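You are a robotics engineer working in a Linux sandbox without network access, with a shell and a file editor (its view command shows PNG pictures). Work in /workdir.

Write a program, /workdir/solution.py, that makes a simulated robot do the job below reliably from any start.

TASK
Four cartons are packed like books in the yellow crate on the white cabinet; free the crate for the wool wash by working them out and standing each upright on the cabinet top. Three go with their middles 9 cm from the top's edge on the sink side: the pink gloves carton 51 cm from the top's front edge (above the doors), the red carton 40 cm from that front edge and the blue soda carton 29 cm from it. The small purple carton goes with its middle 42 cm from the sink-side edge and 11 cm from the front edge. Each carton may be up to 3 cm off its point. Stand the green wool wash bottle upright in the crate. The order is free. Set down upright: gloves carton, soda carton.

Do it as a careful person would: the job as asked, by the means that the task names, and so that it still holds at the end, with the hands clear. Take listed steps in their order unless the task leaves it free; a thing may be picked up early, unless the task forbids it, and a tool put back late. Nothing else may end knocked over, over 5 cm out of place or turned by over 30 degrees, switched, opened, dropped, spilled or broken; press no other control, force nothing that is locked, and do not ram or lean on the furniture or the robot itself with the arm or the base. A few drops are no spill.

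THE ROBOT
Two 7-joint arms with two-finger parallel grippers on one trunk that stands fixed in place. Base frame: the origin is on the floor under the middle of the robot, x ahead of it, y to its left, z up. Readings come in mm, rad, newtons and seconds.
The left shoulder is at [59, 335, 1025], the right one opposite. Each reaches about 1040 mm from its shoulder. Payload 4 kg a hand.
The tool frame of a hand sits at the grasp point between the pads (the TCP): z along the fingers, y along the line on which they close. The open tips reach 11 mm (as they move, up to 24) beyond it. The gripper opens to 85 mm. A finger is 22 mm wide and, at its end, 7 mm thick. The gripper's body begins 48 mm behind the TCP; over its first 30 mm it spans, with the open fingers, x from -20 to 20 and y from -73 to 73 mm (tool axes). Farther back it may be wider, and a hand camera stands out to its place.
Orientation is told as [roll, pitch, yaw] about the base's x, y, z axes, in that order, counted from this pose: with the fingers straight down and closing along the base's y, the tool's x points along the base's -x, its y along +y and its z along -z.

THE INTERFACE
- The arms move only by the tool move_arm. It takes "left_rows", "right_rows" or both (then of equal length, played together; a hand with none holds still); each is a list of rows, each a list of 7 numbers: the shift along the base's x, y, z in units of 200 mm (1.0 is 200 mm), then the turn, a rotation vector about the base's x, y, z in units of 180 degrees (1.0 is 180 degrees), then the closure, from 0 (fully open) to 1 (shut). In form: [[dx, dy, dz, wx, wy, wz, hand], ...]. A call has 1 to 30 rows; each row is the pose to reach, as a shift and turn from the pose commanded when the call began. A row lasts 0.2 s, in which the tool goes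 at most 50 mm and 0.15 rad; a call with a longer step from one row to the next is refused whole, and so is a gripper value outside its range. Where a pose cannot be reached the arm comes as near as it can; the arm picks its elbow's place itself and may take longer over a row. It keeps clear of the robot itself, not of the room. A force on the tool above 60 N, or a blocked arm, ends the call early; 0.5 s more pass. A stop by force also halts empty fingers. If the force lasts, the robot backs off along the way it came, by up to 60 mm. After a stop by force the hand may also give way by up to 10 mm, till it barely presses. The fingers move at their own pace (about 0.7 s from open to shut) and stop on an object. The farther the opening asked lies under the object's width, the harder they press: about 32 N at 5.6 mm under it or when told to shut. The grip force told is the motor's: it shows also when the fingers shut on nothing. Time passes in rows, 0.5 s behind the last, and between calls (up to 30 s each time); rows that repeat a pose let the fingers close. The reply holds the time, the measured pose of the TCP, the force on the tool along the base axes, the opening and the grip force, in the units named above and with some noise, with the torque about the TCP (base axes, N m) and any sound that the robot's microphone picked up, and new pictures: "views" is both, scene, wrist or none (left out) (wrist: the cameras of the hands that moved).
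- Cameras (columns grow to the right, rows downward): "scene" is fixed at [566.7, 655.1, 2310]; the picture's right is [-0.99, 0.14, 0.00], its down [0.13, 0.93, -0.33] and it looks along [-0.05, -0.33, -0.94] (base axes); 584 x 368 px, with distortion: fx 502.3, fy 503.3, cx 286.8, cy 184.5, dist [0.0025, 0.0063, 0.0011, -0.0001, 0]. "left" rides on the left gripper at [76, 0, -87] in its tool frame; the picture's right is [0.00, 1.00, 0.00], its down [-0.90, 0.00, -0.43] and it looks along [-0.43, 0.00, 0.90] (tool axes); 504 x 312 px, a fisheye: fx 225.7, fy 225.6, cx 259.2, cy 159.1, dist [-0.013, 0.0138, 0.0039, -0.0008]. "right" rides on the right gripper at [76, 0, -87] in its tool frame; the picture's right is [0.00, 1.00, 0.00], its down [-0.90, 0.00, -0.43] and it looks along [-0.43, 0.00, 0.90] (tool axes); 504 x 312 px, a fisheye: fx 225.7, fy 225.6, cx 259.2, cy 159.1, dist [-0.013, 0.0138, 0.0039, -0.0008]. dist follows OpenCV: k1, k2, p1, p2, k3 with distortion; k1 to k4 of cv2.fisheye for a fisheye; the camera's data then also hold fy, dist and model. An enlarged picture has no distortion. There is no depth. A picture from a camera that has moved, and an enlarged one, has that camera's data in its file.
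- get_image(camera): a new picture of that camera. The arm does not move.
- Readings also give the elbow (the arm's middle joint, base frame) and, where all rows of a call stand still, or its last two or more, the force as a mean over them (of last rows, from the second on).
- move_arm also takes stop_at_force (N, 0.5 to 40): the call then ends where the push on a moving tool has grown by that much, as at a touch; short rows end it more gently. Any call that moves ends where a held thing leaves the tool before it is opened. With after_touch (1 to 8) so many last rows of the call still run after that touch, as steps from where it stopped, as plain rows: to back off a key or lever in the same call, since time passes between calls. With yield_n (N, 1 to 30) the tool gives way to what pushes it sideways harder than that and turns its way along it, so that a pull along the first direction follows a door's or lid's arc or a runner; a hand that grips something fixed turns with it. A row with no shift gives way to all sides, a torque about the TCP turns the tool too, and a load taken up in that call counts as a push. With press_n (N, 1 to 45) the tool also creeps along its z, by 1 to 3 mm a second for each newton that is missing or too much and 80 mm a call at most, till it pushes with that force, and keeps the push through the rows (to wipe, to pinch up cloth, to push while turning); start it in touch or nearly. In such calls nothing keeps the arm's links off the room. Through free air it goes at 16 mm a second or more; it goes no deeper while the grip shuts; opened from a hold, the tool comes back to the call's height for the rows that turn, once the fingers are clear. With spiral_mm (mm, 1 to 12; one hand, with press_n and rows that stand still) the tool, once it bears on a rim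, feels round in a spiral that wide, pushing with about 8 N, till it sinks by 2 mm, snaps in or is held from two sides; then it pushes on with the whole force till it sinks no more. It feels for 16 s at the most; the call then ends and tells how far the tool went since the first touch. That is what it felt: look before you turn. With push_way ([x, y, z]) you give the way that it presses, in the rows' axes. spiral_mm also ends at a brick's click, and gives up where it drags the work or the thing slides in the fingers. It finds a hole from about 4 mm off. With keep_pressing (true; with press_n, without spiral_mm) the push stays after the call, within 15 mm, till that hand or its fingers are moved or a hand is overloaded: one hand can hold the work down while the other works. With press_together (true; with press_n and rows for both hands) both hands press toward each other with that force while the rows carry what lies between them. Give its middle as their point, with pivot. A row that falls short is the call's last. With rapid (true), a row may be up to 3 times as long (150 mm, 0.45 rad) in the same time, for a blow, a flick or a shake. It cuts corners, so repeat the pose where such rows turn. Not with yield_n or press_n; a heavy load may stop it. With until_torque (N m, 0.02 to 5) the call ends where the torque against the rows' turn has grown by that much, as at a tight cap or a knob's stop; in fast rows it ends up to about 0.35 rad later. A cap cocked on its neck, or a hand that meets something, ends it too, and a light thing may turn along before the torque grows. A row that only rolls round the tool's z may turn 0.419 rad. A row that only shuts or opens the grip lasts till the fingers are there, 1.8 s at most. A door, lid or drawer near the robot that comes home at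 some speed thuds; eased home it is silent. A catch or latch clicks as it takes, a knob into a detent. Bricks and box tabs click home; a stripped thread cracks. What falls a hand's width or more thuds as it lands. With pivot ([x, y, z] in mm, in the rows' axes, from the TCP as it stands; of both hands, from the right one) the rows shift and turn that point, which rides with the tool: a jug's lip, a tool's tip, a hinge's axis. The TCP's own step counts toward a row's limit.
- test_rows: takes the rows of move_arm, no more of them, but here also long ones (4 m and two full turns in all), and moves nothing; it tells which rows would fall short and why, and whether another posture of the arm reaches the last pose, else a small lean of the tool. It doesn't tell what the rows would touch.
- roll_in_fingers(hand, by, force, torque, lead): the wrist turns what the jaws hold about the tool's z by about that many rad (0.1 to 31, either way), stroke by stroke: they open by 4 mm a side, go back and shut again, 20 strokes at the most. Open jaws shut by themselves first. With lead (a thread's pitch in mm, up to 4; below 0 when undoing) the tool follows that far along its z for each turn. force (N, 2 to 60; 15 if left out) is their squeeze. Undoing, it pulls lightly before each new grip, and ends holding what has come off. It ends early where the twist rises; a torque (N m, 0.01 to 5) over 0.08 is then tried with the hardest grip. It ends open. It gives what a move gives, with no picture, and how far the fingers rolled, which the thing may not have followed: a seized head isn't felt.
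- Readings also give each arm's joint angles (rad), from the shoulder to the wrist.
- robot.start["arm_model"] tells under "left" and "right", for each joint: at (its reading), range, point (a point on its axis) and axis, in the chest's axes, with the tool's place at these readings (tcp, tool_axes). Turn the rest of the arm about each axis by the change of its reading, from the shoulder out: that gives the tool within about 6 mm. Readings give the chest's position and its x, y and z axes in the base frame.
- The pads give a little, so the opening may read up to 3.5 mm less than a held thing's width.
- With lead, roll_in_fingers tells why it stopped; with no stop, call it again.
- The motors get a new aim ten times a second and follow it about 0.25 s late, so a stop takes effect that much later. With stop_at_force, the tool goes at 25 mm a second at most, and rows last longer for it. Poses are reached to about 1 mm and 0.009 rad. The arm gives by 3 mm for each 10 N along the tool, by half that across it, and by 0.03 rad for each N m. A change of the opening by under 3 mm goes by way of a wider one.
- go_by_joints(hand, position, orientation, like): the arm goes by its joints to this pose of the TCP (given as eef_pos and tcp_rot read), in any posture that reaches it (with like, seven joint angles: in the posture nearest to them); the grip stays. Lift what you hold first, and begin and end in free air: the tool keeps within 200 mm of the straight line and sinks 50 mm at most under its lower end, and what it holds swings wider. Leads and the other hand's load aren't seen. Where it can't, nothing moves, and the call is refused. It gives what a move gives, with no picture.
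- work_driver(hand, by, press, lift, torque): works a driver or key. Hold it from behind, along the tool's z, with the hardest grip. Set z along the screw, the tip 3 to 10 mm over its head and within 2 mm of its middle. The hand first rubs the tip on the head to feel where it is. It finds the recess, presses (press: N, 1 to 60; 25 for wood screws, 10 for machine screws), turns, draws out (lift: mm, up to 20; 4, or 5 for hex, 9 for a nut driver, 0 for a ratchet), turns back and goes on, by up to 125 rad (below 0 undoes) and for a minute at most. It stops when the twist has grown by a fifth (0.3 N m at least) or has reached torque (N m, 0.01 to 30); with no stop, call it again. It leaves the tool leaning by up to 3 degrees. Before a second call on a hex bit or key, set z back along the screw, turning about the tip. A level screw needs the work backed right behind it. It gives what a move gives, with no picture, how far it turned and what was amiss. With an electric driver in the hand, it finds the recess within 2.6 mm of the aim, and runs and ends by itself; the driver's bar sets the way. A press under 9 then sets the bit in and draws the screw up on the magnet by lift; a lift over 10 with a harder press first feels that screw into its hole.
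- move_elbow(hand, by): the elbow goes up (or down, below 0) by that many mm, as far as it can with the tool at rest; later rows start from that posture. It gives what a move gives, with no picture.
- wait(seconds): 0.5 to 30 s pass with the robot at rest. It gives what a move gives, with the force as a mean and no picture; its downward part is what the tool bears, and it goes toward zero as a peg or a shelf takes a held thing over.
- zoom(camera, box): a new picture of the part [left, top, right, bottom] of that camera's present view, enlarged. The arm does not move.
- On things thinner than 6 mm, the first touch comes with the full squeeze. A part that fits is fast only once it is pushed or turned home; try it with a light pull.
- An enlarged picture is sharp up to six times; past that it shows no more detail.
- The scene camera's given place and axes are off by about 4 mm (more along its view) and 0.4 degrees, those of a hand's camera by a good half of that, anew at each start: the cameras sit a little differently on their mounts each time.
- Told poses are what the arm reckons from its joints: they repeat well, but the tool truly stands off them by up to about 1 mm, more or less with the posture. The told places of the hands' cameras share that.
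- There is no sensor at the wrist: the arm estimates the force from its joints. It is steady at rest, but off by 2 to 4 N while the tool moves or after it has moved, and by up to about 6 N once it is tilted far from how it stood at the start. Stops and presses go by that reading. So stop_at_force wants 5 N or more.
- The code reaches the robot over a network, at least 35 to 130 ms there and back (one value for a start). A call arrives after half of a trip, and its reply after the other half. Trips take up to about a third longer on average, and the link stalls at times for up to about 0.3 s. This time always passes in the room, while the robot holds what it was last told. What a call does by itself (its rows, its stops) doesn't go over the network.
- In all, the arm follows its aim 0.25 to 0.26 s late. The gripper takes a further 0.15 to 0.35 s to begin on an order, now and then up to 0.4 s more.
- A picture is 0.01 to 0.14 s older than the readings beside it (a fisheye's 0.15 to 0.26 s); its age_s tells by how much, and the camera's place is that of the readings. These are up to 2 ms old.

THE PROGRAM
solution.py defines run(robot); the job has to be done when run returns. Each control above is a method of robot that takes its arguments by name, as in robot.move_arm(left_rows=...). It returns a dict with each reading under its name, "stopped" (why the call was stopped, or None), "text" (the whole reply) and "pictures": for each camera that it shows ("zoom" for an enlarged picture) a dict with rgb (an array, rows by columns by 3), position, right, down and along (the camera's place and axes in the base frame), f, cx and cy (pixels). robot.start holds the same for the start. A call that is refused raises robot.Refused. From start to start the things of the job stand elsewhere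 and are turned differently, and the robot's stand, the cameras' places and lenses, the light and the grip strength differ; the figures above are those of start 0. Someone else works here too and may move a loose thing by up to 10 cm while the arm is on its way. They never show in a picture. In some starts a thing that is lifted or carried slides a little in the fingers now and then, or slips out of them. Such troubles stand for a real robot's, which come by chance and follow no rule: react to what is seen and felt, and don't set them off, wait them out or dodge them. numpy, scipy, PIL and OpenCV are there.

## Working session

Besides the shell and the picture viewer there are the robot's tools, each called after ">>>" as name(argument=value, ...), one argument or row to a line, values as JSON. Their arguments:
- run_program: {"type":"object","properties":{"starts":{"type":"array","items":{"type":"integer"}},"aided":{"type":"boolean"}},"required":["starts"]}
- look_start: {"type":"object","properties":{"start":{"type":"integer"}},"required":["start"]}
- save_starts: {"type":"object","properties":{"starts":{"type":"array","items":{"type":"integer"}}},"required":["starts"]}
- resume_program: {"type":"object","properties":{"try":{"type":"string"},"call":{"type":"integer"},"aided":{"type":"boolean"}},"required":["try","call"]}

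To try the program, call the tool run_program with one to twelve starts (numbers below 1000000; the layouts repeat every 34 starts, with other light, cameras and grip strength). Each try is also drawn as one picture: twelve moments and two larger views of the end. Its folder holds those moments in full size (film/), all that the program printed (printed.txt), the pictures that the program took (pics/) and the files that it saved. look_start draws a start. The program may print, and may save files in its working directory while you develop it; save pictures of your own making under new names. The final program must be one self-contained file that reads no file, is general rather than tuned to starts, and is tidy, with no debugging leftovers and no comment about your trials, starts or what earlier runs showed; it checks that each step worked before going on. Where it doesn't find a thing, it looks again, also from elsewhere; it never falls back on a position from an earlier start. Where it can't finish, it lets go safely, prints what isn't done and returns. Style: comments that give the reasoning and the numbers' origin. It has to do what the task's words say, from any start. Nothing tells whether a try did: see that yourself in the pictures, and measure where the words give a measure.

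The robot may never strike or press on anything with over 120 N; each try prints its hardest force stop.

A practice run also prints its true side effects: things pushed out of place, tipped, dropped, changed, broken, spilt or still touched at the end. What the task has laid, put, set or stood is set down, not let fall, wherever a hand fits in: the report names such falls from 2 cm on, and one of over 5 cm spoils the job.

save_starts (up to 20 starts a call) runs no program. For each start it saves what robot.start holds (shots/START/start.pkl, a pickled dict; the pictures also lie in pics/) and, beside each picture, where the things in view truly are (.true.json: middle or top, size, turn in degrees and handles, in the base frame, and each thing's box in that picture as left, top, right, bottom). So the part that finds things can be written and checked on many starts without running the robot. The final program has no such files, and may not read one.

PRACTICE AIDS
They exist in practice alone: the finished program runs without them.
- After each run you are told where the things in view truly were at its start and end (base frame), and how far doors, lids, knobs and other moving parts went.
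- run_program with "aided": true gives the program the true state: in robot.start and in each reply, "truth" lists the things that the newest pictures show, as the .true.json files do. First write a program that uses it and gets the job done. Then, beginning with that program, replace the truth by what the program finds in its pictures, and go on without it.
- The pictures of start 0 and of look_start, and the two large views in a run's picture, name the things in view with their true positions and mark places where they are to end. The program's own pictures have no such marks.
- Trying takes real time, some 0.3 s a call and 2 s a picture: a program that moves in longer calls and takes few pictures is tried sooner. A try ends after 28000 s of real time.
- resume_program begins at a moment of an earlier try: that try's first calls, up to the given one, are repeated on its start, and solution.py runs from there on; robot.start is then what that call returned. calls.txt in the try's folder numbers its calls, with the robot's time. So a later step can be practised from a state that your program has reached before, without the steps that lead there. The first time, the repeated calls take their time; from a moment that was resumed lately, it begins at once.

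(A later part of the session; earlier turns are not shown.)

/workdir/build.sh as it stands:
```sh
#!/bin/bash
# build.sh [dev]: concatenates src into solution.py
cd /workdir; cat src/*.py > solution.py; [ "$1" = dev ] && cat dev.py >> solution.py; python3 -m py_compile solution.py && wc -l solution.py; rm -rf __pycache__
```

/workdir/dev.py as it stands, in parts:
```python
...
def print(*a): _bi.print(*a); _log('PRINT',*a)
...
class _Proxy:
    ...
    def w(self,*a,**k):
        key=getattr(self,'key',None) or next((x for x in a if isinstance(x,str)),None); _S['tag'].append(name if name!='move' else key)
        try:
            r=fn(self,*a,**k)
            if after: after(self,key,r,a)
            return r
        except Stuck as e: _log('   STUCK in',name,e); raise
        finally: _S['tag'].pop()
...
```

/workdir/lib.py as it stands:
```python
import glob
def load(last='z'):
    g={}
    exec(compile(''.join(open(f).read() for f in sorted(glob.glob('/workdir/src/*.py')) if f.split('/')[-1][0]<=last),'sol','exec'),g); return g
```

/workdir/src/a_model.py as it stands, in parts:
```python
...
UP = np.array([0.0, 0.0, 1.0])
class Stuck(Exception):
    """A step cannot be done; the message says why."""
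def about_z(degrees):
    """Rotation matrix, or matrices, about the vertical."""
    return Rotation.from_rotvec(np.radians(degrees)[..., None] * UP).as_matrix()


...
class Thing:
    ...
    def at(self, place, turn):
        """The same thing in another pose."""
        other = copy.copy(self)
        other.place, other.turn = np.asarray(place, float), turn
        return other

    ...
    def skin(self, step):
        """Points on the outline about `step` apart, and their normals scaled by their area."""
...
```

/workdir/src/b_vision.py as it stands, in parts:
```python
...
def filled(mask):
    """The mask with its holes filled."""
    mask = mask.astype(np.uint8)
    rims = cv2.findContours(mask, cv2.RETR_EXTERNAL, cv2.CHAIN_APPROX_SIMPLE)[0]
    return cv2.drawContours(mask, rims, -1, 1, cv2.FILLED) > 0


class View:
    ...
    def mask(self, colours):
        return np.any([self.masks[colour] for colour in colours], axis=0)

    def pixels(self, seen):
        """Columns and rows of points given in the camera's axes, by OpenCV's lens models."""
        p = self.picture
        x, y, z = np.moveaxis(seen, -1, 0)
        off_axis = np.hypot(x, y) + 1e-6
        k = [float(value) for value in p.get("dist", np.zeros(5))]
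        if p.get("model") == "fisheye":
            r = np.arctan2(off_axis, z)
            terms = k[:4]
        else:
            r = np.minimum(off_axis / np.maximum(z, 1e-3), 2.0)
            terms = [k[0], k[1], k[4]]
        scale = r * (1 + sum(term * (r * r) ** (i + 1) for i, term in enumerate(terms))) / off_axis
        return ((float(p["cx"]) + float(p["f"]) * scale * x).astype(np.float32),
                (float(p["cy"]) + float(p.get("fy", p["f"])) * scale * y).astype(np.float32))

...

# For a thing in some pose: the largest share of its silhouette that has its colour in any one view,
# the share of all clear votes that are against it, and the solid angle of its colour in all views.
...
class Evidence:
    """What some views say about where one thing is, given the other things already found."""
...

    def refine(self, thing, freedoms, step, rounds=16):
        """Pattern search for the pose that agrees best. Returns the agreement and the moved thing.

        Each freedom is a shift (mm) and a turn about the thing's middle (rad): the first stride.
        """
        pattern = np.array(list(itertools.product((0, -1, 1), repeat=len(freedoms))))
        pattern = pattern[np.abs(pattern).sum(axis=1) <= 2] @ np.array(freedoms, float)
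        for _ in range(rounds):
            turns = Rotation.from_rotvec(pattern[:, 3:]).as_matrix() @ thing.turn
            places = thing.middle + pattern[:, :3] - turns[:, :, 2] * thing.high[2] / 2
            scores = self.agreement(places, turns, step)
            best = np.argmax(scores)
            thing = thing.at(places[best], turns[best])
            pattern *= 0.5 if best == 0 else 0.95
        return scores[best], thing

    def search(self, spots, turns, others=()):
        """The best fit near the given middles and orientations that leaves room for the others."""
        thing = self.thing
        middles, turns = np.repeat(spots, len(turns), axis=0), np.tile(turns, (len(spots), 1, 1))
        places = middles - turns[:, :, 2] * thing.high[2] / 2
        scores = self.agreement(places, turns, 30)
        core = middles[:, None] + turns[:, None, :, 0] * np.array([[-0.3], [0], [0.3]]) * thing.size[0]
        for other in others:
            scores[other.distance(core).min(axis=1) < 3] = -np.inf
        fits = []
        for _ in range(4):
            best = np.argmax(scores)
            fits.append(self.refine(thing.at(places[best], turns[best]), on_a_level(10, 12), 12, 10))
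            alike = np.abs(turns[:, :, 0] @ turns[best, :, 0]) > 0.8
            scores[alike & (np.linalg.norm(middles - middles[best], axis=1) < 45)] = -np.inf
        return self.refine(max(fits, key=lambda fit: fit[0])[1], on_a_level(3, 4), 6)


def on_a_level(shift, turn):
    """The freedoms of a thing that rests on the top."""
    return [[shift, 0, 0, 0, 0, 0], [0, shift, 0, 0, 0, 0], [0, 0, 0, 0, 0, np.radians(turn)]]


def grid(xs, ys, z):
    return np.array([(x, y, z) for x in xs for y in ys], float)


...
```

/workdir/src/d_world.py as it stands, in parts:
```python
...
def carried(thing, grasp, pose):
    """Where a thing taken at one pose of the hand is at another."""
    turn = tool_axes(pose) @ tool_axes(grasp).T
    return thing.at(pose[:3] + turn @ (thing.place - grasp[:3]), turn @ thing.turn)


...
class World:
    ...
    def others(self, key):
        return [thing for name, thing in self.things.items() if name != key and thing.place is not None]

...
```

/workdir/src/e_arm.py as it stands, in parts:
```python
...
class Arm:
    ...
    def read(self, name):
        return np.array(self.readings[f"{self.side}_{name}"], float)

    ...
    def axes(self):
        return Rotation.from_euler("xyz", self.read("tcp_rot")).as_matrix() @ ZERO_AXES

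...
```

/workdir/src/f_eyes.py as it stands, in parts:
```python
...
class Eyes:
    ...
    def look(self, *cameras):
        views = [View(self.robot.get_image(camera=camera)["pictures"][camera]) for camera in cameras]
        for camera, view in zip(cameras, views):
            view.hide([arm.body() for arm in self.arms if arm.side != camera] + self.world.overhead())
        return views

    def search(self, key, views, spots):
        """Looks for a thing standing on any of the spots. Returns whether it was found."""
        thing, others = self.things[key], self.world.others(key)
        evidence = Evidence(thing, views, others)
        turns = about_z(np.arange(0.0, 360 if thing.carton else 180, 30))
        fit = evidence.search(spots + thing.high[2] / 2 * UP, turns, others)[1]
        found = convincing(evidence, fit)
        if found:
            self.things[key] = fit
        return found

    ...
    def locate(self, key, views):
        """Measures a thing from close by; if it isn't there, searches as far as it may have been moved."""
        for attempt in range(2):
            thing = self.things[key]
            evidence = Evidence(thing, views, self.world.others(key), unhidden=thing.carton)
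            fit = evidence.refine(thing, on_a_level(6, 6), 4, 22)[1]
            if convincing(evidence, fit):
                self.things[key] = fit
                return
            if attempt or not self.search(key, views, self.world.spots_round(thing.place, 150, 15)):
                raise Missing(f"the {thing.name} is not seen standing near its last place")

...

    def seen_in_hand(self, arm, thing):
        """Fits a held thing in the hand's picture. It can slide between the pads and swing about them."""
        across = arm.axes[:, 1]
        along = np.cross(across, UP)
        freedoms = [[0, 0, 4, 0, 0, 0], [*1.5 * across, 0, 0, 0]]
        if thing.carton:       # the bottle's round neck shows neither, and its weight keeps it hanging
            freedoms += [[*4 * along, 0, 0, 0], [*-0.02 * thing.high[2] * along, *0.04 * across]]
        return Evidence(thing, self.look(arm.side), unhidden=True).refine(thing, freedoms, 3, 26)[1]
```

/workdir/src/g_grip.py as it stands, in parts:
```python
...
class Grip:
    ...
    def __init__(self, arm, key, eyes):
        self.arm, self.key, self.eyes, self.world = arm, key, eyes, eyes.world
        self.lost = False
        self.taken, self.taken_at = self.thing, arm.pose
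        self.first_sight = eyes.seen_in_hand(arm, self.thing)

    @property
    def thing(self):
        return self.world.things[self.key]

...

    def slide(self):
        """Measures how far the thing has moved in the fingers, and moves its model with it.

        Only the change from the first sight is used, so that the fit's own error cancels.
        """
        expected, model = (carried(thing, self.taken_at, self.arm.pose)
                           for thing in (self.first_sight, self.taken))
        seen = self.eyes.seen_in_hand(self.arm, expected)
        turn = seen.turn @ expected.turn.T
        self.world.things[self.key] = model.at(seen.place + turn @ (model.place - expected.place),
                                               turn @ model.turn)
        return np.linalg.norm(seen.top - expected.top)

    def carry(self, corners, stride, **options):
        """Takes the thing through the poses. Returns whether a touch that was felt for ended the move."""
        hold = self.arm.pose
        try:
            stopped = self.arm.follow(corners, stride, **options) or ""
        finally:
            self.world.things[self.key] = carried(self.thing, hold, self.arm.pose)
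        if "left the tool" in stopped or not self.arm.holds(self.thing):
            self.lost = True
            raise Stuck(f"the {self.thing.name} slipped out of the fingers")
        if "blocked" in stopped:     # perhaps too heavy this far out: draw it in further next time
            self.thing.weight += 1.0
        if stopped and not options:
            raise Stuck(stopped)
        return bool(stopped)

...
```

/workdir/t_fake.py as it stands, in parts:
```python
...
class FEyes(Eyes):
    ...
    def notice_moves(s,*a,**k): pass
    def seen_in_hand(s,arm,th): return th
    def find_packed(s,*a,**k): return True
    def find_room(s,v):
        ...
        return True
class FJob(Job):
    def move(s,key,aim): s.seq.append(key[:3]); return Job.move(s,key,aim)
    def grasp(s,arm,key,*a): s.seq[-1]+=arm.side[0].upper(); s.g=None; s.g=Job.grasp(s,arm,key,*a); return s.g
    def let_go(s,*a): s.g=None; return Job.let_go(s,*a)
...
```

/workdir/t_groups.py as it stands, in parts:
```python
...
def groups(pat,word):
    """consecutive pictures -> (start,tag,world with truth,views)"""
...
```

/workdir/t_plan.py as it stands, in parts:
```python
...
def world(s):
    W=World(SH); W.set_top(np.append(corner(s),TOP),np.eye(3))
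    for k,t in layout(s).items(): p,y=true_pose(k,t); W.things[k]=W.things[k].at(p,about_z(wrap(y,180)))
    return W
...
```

```bash
cd /workdir && cat > t_hand3.py <<'E'
from t_groups import *
import time
def tp(k,t):
    p=np.array(t['centre'],float); yaw=t['yaw']
    if k=='bottle': p+=5*about_z(yaw)[:,0]+[0,0,17.5]
    return p
def sil(arm,thing,v,mode,starts):
    across = arm.axes[:, 1]; along = np.cross(across, UP)
    F=[[0, 0, 4, 0, 0, 0], [*4 * along, 0, 0, 0], [*1.5 * across, 0, 0, 0],[*-0.02 * thing.high[2] * along, *0.04 * across]]
    E=Evidence(thing,[v],unhidden=True)
    return max((E.refine(thing.at(thing.place-d*UP,thing.turn),[F[i] for i in mode],3,26) for d in starts),key=lambda f:f[0])[1]
def chroma(v):
    rgb=v.picture['rgb'].astype(np.float32)+10
    return cv2.GaussianBlur(rgb/rgb.sum(axis=2,keepdims=True),(0,0),1.5)
class Tpl(Evidence):
    def __init__(s,thing,v):
        P,N=thing.skin(2.5); Q=P@thing.turn.T+thing.place; u,w=v.pixels((Q-v.eye)@v.axes)
        own=cv2.erode(filled(v.mask(thing.colours[:1])).astype(np.uint8),np.ones((3,3)))
        ok=(((v.eye-Q)@thing.turn*N).sum(axis=1)>0.15*np.linalg.norm(N,axis=1)*np.linalg.norm(v.eye-Q,axis=1))&(cv2.remap(own,u[None],w[None],0)[0]>0)&(P[:,2]>thing.high[2]-50)
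        s.P=P[ok]; s.img=chroma(v); s.v=v; s.ref=s.sample(thing.place[None],thing.turn[None])[0]
    def sample(s,places,turns):
        Q=s.P@turns.transpose(0,2,1)+places[:,None]; return cv2.remap(s.img,*s.v.pixels((Q-s.v.eye)@s.v.axes),cv2.INTER_LINEAR)
    def agreement(s,places,turns,step):
        d=s.sample(places,turns)-s.ref; d-=np.median(d,axis=1,keepdims=True); return -np.minimum(np.abs(d).sum(axis=2),0.15).mean(axis=1)
    def fit(s,arm,thing,v):
        s.v=v; s.img=chroma(v); across = arm.axes[:, 1]; along = np.cross(across, UP)
        F=[[0, 0, 3, 0, 0, 0], [*2 * along, 0, 0, 0], [*1 * across, 0, 0, 0],[*-0.01 * thing.high[2] * along, *0.02 * across]]
        return max((s.refine(thing.at(thing.place-d*UP,thing.turn),F,3,20) for d in range(0,41,8)),key=lambda f:f[0])[1]
rng=np.random.default_rng(0); ref=None; R=[]
for g in groups(sys.argv[1],lambda g:g[0]['cam']!='scene' and g[0]['tag'].split('/')[-1] in ('grasp','slide')):
    k=g['tag'].split('/')[0]; v=g['V'][0]; arm=[a for a in g['arms'] if a.side==v.cam][0]; t=g['T'][k]; MODES=[((0,1,2,3),(0,15,30)),((0,2),(0,15,30))]
    if g['tag'].endswith('grasp'):
        th=g['W'].things[k]; th=th.at(th.place+np.cross(arm.axes[:,1],UP)*rng.normal(0,2.5),about_z(th.yaw+(rng.normal(0,12) if k=='bottle' else 0))); ref=(th,arm.pose,[sil(arm,th,v,m,(0,)) for m,_ in MODES],th.middle-tp(k,t),Tpl(th,v)); continue
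    if ref is None: continue
    model=carried(ref[0],ref[1],arm.pose); true=(model.middle-tp(k,t)-ref[3])[2]; rec=[]
    for (m,st),first in zip(MODES,ref[2]):
        ex=carried(first,ref[1],arm.pose); seen=sil(arm,ex,v,m,st); rec+=[(ex.top-seen.top)[2]-true,np.degrees(np.arccos(min(1,seen.turn[:,2]@ex.turn[:,2])))]
    seen=ref[4].fit(arm,model,v); rec+=[(model.top-seen.top)[2]-true,seen.lean]
    R.append((g['s'],k,g['tag'],true,t['tilt'],*rec))
pickle.dump(R,open('v/hand%s.pkl'%sys.argv[1][:3],'wb'))
E
export OMP_NUM_THREADS=1; (python3 t_hand3.py '012*' & python3 t_hand3.py '011*'; wait); cat > t_hand4.py <<'E'
import pickle,glob,numpy as np
R=sum((pickle.load(open(f,'rb')) for f in glob.glob('v/hand0*.pkl')),[])
for k in('pink','blue','red','purple','bottle'):
    A=np.abs([r[5:] for r in R if r[1]==k]); print(k,len(A),'rms',np.sqrt((A**2).mean(0)).round(1),'max',A.max(0).round(1))
for r in R:
    if abs(r[-2])>3 or r[-1]>4 or abs(r[3])>9: print(r[0],r[2],np.round(r[3:],1))
E
python3 t_hand4.py
```

```text
pink 26 rms [1.4 2.  1.1 0.  0.7 0.7] max [3.5 4.  2.3 0.  1.6 1.6]
blue 27 rms [1.  1.3 3.  0.  0.6 0.5] max [ 2.   3.3 11.3  0.   1.4  1. ]
red 23 rms [0.8 1.3 0.8 0.  0.8 1.4] max [1.9 2.9 2.2 0.  1.7 3.8]
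purple 25 rms [0.9 1.5 1.8 0.  0.5 0.7] max [1.9 3.  6.3 0.  1.4 1.8]
bottle 25 rms [ 2.5  5.4  1.7  0.  10.7  2.3] max [ 8.5 16.   4.5  0.  35.2  9. ]
43 purple/lift/slide [11.5  1.  -0.8  3.  -0.3  0.   0.3  0.7]
47 pink/lift/slide [25.8  1.   1.   2.3 -0.5  0.   0.5  0.1]
47 pink/put_anywhere/set_down/slide [25.5  0.   0.5  1.7 -0.9  0.   0.3  0.2]
70 pink [12.5  2.  -0.5  3.2 -2.3  0.   0.3  0.2]
93 bottle [ 0.7  1.  -0.6  0.1 -1.1  0.  28.6  3.1]
11 bottle/set_down/slide [-1.   4.  -2.6  1.2  1.3  0.   1.8  4. ]
16 red [ 9.5  2.   0.8  0.4 -0.   0.   1.1  2.2]
21 bottle [-0.5  1.   0.4  1.3  3.6  0.  35.2  9. ]
32 red/lift/slide [29.1  0.   0.4  1.7  0.6  0.  -0.2  3.2]
32 bottle [-0.7  0.  -2.9  1.5 -0.   0.  27.6  0.7]
```

```bash
cd /workdir && python3 - <<'E'
def sub(f,a,b):
    s=open(f).read(); assert s.count(a)==1,(f,a,s.count(a)); open(f,'w').write(s.replace(a,b))
def cut(f,a,b,new=''):
    s=open(f).read(); i=s.index(a); j=s.index(b,i) if b else len(s); open(f,'w').write(s[:i]+new+s[j:])
B='src/b_vision.py'
cut(B,'    def refine(self, thing, freedoms','    def search(self','''    def refine(self, thing, shift, turn, step, rounds=16):
        """The best fit near a pose for a thing that rests on the top, with the first strides given."""
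        freedoms = [[shift, 0, 0, 0, 0, 0], [0, shift, 0, 0, 0, 0], [0, 0, 0, 0, 0, np.radians(turn)]]
        return best_pose(partial(self.agreement, step=step), thing, freedoms, rounds)

''')
sub(B,'''            fits.append(self.refine(thing.at(places[best], turns[best]), on_a_level(10, 12), 12, 10))''','''            fits.append(self.refine(thing.at(places[best], turns[best]), 10, 12, step=12, rounds=10))''')
cut(B,'        return self.refine(max(fits','def grid(','''        return self.refine(max(fits, key=lambda fit: fit.score).thing, 3, 4, step=6).thing


class Imprint:
    """The look of a held carton's top, print and all, by which the hand's later pictures follow it."""

    def __init__(self, thing, view):
        points, normals = thing.skin(2.5)
        sight = (view.eye - thing.place) @ thing.turn - points
        facing = (sight * normals).sum(axis=1) / np.linalg.norm(sight, axis=1) / np.linalg.norm(normals, axis=1)
        self.points = points[(facing > 0.15) & (points[:, 2] > thing.high[2] - 50)]
        pose = thing.place[None], thing.turn[None]
        own = cv2.erode(filled(view.mask(thing.colours)).astype(np.float32), np.ones((3, 3)))
        self.points = self.points[self.sample(own, view, *pose)[0] > 0.5]
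        if len(self.points) < 30:
            raise Stuck(f"the {thing.name} is not seen between the fingers")
        self.looks = self.sample(view.tints(), view, *pose)[0]

    def sample(self, image, view, places, turns):
        points = self.points @ turns.transpose(0, 2, 1) + places[:, None]
        return cv2.remap(image, *view.pixels((points - view.eye) @ view.axes), cv2.INTER_LINEAR)

    def find(self, thing, across, view):
        """The carton's pose in this view. It may have sunk between the pads and swung about them."""
        tints, along = view.tints(), np.cross(across, UP)

        def agreement(places, turns):
            change = self.sample(tints, view, places, turns) - self.looks
            change -= np.median(change, axis=1, keepdims=True)          # the light's colour may differ
            return -np.minimum(np.abs(change).sum(axis=2), 0.15).mean(axis=1)     # fingers hide some

        freedoms = [[0, 0, 3, 0, 0, 0], [*2 * along, 0, 0, 0], [*across, 0, 0, 0],
                    [*-0.01 * thing.high[2] * along, *0.02 * across]]
        fits = [best_pose(agreement, thing.at(thing.place - sunk * UP, thing.turn), freedoms, 20)
                for sunk in range(0, 41, 8)]
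        return max(fits, key=lambda fit: fit.score).thing


''')
sub(B,'''# For a thing in some pose:''','''Fit = namedtuple("Fit", "score thing")


def best_pose(agreement, thing, freedoms, rounds):
    """Pattern search for the pose of a thing that agrees best with the pictures.

    Each freedom is a shift (mm) and a turn about the thing's middle (rad): the first stride.
    """
    pattern = np.array(list(itertools.product((0, -1, 1), repeat=len(freedoms))))
    pattern = pattern[np.abs(pattern).sum(axis=1) <= 2] @ np.array(freedoms, float)
    for _ in range(rounds):
        turns = Rotation.from_rotvec(pattern[:, 3:]).as_matrix() @ thing.turn
        places = thing.middle + pattern[:, :3] - turns[:, :, 2] * thing.high[2] / 2
        scores = agreement(places, turns)
        best = np.argmax(scores)
        thing = thing.at(places[best], turns[best])
        pattern *= 0.5 if best == 0 else 0.95
    return Fit(scores[best], thing)


# For a thing in some pose:''')
sub(B,'''    def pixels(self, seen):''','''    def tints(self):
        """The shares of red, green and blue in each pixel, which shadows hardly change."""
        rgb = self.picture["rgb"].astype(np.float32) + 10
        return cv2.GaussianBlur(rgb / rgb.sum(axis=2, keepdims=True), (0, 0), 1.5)

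    def pixels(self, seen):''')
F='src/f_eyes.py'
sub(F,"turns, others)[1]","turns, others)")
sub(F,"evidence.refine(thing, on_a_level(6, 6), 4, 22)[1]","evidence.refine(thing, 6, 6, step=4, rounds=22).thing")
cut(F,"\n    def seen_in_hand",None,"\n\n")
G='src/g_grip.py'
sub(G,"        self.first_sight = eyes.seen_in_hand(arm, self.thing)\n","        self.imprint = Imprint(self.thing, *eyes.look(arm.side)) if self.thing.carton else None\n")
cut(G,"    def slide(self):","    def carry(",'''    def slide(self):
        """Measures how far a carton has moved in the fingers, and moves its model with it.

        The bottle's plain round neck shows nothing of the kind; for it the finger gap has to do.
        """
        expected = carried(self.taken, self.taken_at, self.arm.pose)
        if self.imprint:
            self.world.things[self.key] = self.imprint.find(expected, self.arm.axes[:, 1],
                                                            *self.eyes.look(self.arm.side))
        return np.linalg.norm(self.thing.top - expected.top)

''')
sub('t_fake.py',"    def seen_in_hand(s,arm,th): return th\n","")
sub('t_fake.py',"class FJob(Job):","G['Imprint']=lambda *a:None\nclass FJob(Job):")
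s=open('t_hand3.py').read()
s=s[:s.index('def sil')]+'''rng=np.random.default_rng(0); ref=None; R=[]
for g in groups(sys.argv[1],lambda g:g[0]['cam']!='scene' and g[0]['tag'].split('/')[-1] in ('grasp','slide') and not g[0]['tag'].startswith('bottle')):
    k=g['tag'].split('/')[0]; v=g['V'][0]; arm=[a for a in g['arms'] if a.side==v.cam][0]; t=g['T'][k]
    if g['tag'].endswith('grasp'):
        th=g['W'].things[k]; th=th.at(th.place+np.cross(arm.axes[:,1],UP)*rng.normal(0,2.5),th.turn); ref=(th,arm.pose,th.middle-tp(k,t),Imprint(th,v)); continue
    model=carried(ref[0],ref[1],arm.pose); true=(model.middle-tp(k,t)-ref[2])[2]; t0=time.time(); seen=ref[3].find(model,arm.axes[:,1],v)
    R.append(((model.top-seen.top)[2]-true,seen.lean-t['tilt'],time.time()-t0,len(ref[3].points)))
R=np.abs(R); print(len(R),np.sqrt((R**2).mean(0)).round(1),R.max(0).round(1),R.min(0).round(1))
'''
open('t_hand3.py','w').write(s)
E
export OMP_NUM_THREADS=1; (python3 t_hand3.py '012*' & python3 t_hand3.py '011*'; wait); (python3 t_fake.py "range(0,34,2)" > v/a.txt & python3 t_fake.py "range(1,34,2)" > v/b.txt; wait); sort -n v/a.txt v/b.txt | cut -c1-150
```

```text
49 [6.000e-01 7.000e-01 2.000e-01 5.542e+02] [1.4e+00 1.9e+00 4.0e-01 9.0e+02] [0.00e+00 0.00e+00 2.00e-01 3.91e+02]
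52 [6.000e-01 7.000e-01 3.000e-01 6.046e+02] [1.60e+00 1.90e+00 4.00e-01 9.28e+02] [0.00e+00 0.00e+00 2.00e-01 4.41e+02]
0 27s 195s pinR bluRR redR purL botR [] l q1.0 [-1.  7.] r q1.5 [-5. 31.] (87, 'wall bo', 'r', 'pinR')
1 25s 189s pinR bluRR redR purL botR [] l q1.0 [-1.  1.] r q1.6 [-4. 15.] (102, 'shelf', 'r', 'redR')
2 24s 193s pinR bluRR redR purL botR [] l q1.0 [-1.  2.] r q1.9 [-14.  31.] (102, 'ammonia', 'r', 'botR')
3 24s 188s pinR bluRR redR purR botR [] l q0.8 [-4. -4.] r q1.7 [-3. 38.] (102, 'tap', 'r', 'redR')
4 25s 187s pinR bluRR redR purR botR [] l q0.5 [6. 6.] r q3.1 [-44.  32.] (90, 'wall bo', 'r', 'pinR')
5 22s 190s pinR bluRR redR purL botR [] l q1.0 [-3.  0.] r q1.6 [-3. 25.] (102, 'tap', 'r', 'redR')
6 31s 214s botR pinR bluRR redR purR botR [] l q0.5 [-1. -1.] r q1.5 [-11.  34.] (102, 'ammonia', 'r', 'botR')
7 24s 191s pinR bluRR redR purR botL [] l q0.7 [-14.   5.] r q1.7 [-2. 40.] (52, 'ammonia', 'l', 'botL')
8 25s 184s pinR bluRR redR purR botR [] l q0.7 [-7. -7.] r q1.5 [-4. 27.] (102, 'tap', 'r', 'redR')
9 25s 186s pinR bluRR redR purR botR [] l q0.4 [2. 2.] r q1.5 [-3. 10.] (102, 'ammonia', 'r', 'purR')
10 26s 194s pinRR bluRR redRR purR botL [] l q1.3 [-30.  -0.] r q2.0 [-4. 76.] (67, 'ammonia', 'l', 'botL')
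11 24s 189s pinR bluRR redR purR botR [] l q0.9 [-7. -7.] r q2.9 [-11.  47.] (79, 'ammonia', 'r', 'botR')
12 26s 188s pinR bluRR redR purR botR [] l q0.7 [-6. -6.] r q1.6 [-12.   9.] (103, 'shelf', 'r', 'botR')
13 25s 185s pinR bluRR redR purR botR [] l q0.9 [-5. -5.] r q1.5 [-4. 13.] (102, 'shelf', 'r', 'redR')
14 25s 197s pinR bluLL redR purL botL [] l q1.0 [-10.   6.] r q1.6 [-1. 20.] (73, 'wall bo', 'l', 'botL')
15 24s 193s pinR bluRR redR purR botR [] l q0.7 [-6. -6.] r q2.9 [-8. 41.] (82, 'ammonia', 'r', 'botR')
16 24s 194s pinR bluRR redR purR botR [] l q0.9 [-5. -5.] r q2.6 [-4. 33.] (57, 'blue so', 'r', 'botR')
17 25s 186s pinR bluRR redR purR botR [] l q0.5 [-0. -0.] r q2.4 [-20.  27.] (103, 'ammonia', 'r', 'botR')
18 25s 187s pinR bluRR redR purR botR [] l q0.5 [-1. -1.] r q1.6 [-5. 24.] (102, 'tap', 'r', 'redR')
19 26s 190s pinR bluRR redR purL botL [] l q0.9 [-11.   1.] r q1.6 [ 1. 37.] (70, 'ammonia', 'l', 'botL')
20 25s 188s pinR bluRR redR purR botR [] l q0.9 [-5. -5.] r q1.6 [-6. 20.] (102, 'ammonia', 'r', 'purR')
21 26s 195s pinR bluRR redR purR botL [] l q2.9 [-9.  7.] r q1.5 [-3. 30.] (33, 'ammonia', 'l', 'botL')
22 25s 198s pinR bluLL redR purR botL [] l q2.9 [-15.  37.] r q1.7 [-2. 27.] (56, 'ammonia', 'l', 'botL')
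23 27s 190s pinR bluRR redR purR botR [] l q0.9 [-5. -5.] r q2.4 [-26.  19.] (52, 'ammonia', 'r', 'botR')
24 25s 187s pinR bluRR redR purR botR [] l q0.9 [-5. -5.] r q1.5 [-3. 10.] (101, 'shelf', 'r', 'redR')
25 24s 187s pinR bluRR redR purR botR [] l q0.6 [-4. -4.] r q1.5 [-3. 13.] (103, 'shelf', 'r', 'redR')
26 23s 187s pinR bluRR redR purR botR [] l q0.4 [2. 2.] r q1.7 [-3. 41.] (102, 'tap', 'r', 'redR')
27 25s 189s pinR bluRR redR purR botR [] l q0.5 [-1. -1.] r q1.9 [-14.  17.] (62, 'wall bo', 'r', 'redR')
28 21s 188s pinR bluRR redR purL botL [] l q1.0 [-3.  0.] r q1.6 [-2.  8.] (102, 'ammonia', 'l', 'botL')
29 23s 190s pinR bluRR redR purR botR [] l q0.5 [0. 0.] r q1.5 [-3. 32.] (102, 'ammonia', 'r', 'botR')
30 23s 188s pinR bluRR redR purL botL [] l q1.1 [-4.  3.] r q1.5 [-1. 32.] (61, 'ammonia', 'l', 'botL')
31 24s 191s pinR bluRR redR purR botR [] l q0.7 [-2. -2.] r q2.5 [-12.  22.] (102, 'ammonia', 'r', 'botR')
32 24s 195s pinL bluLL redL purL botL [] l q1.3 [-22.   4.] r q1.1 [-21. -21.] (42, 'wall bo', 'l', 'botL')
33 23s 191s pinR bluRR redR purR botR [] l q0.7 [-12. -12.] r q1.8 [-7. 15.] (67, 'wall bo', 'r', 'redR')
```

```bash
cd /workdir && ./build.sh dev && cat > rep.py <<'E'
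"""rep.py pat: one line per run: misses, troubles, notices, things moved by others."""
import sys,glob,re,subprocess
for d in sorted(glob.glob('runs/'+sys.argv[1]),key=lambda d:int(d.split('start')[1])):
    t=open(d+'/log.txt').read(); s=int(d.split('start')[1])
    err=[max(abs(float(x)) for x in m.split()[:2]) for m in re.findall(r'locate \w+ err \[([^\]]*)\]',t)]
    F=[max(abs(int(x)) for x in m.split()[:2]) for m in re.findall(r' F \[([^\]]*)\]',t)]
    print(s,'L%d'%(s%34),t.strip().split('\n')[-1].split()[0],'loc%.0f'%max(err or [0]),'Fxy%d'%max(F or [0]),' '.join(k[:3]+h[0].upper() for k,h in re.findall(r'#\d+ (\w+)/lift (\w)',t)),'held-up'*('held up' in t),re.findall(r'NOTICED.*',t),'TEST%d'%t.count('TEST') if 'TEST' in t else '')
E
```

```text
1614 solution.py
```

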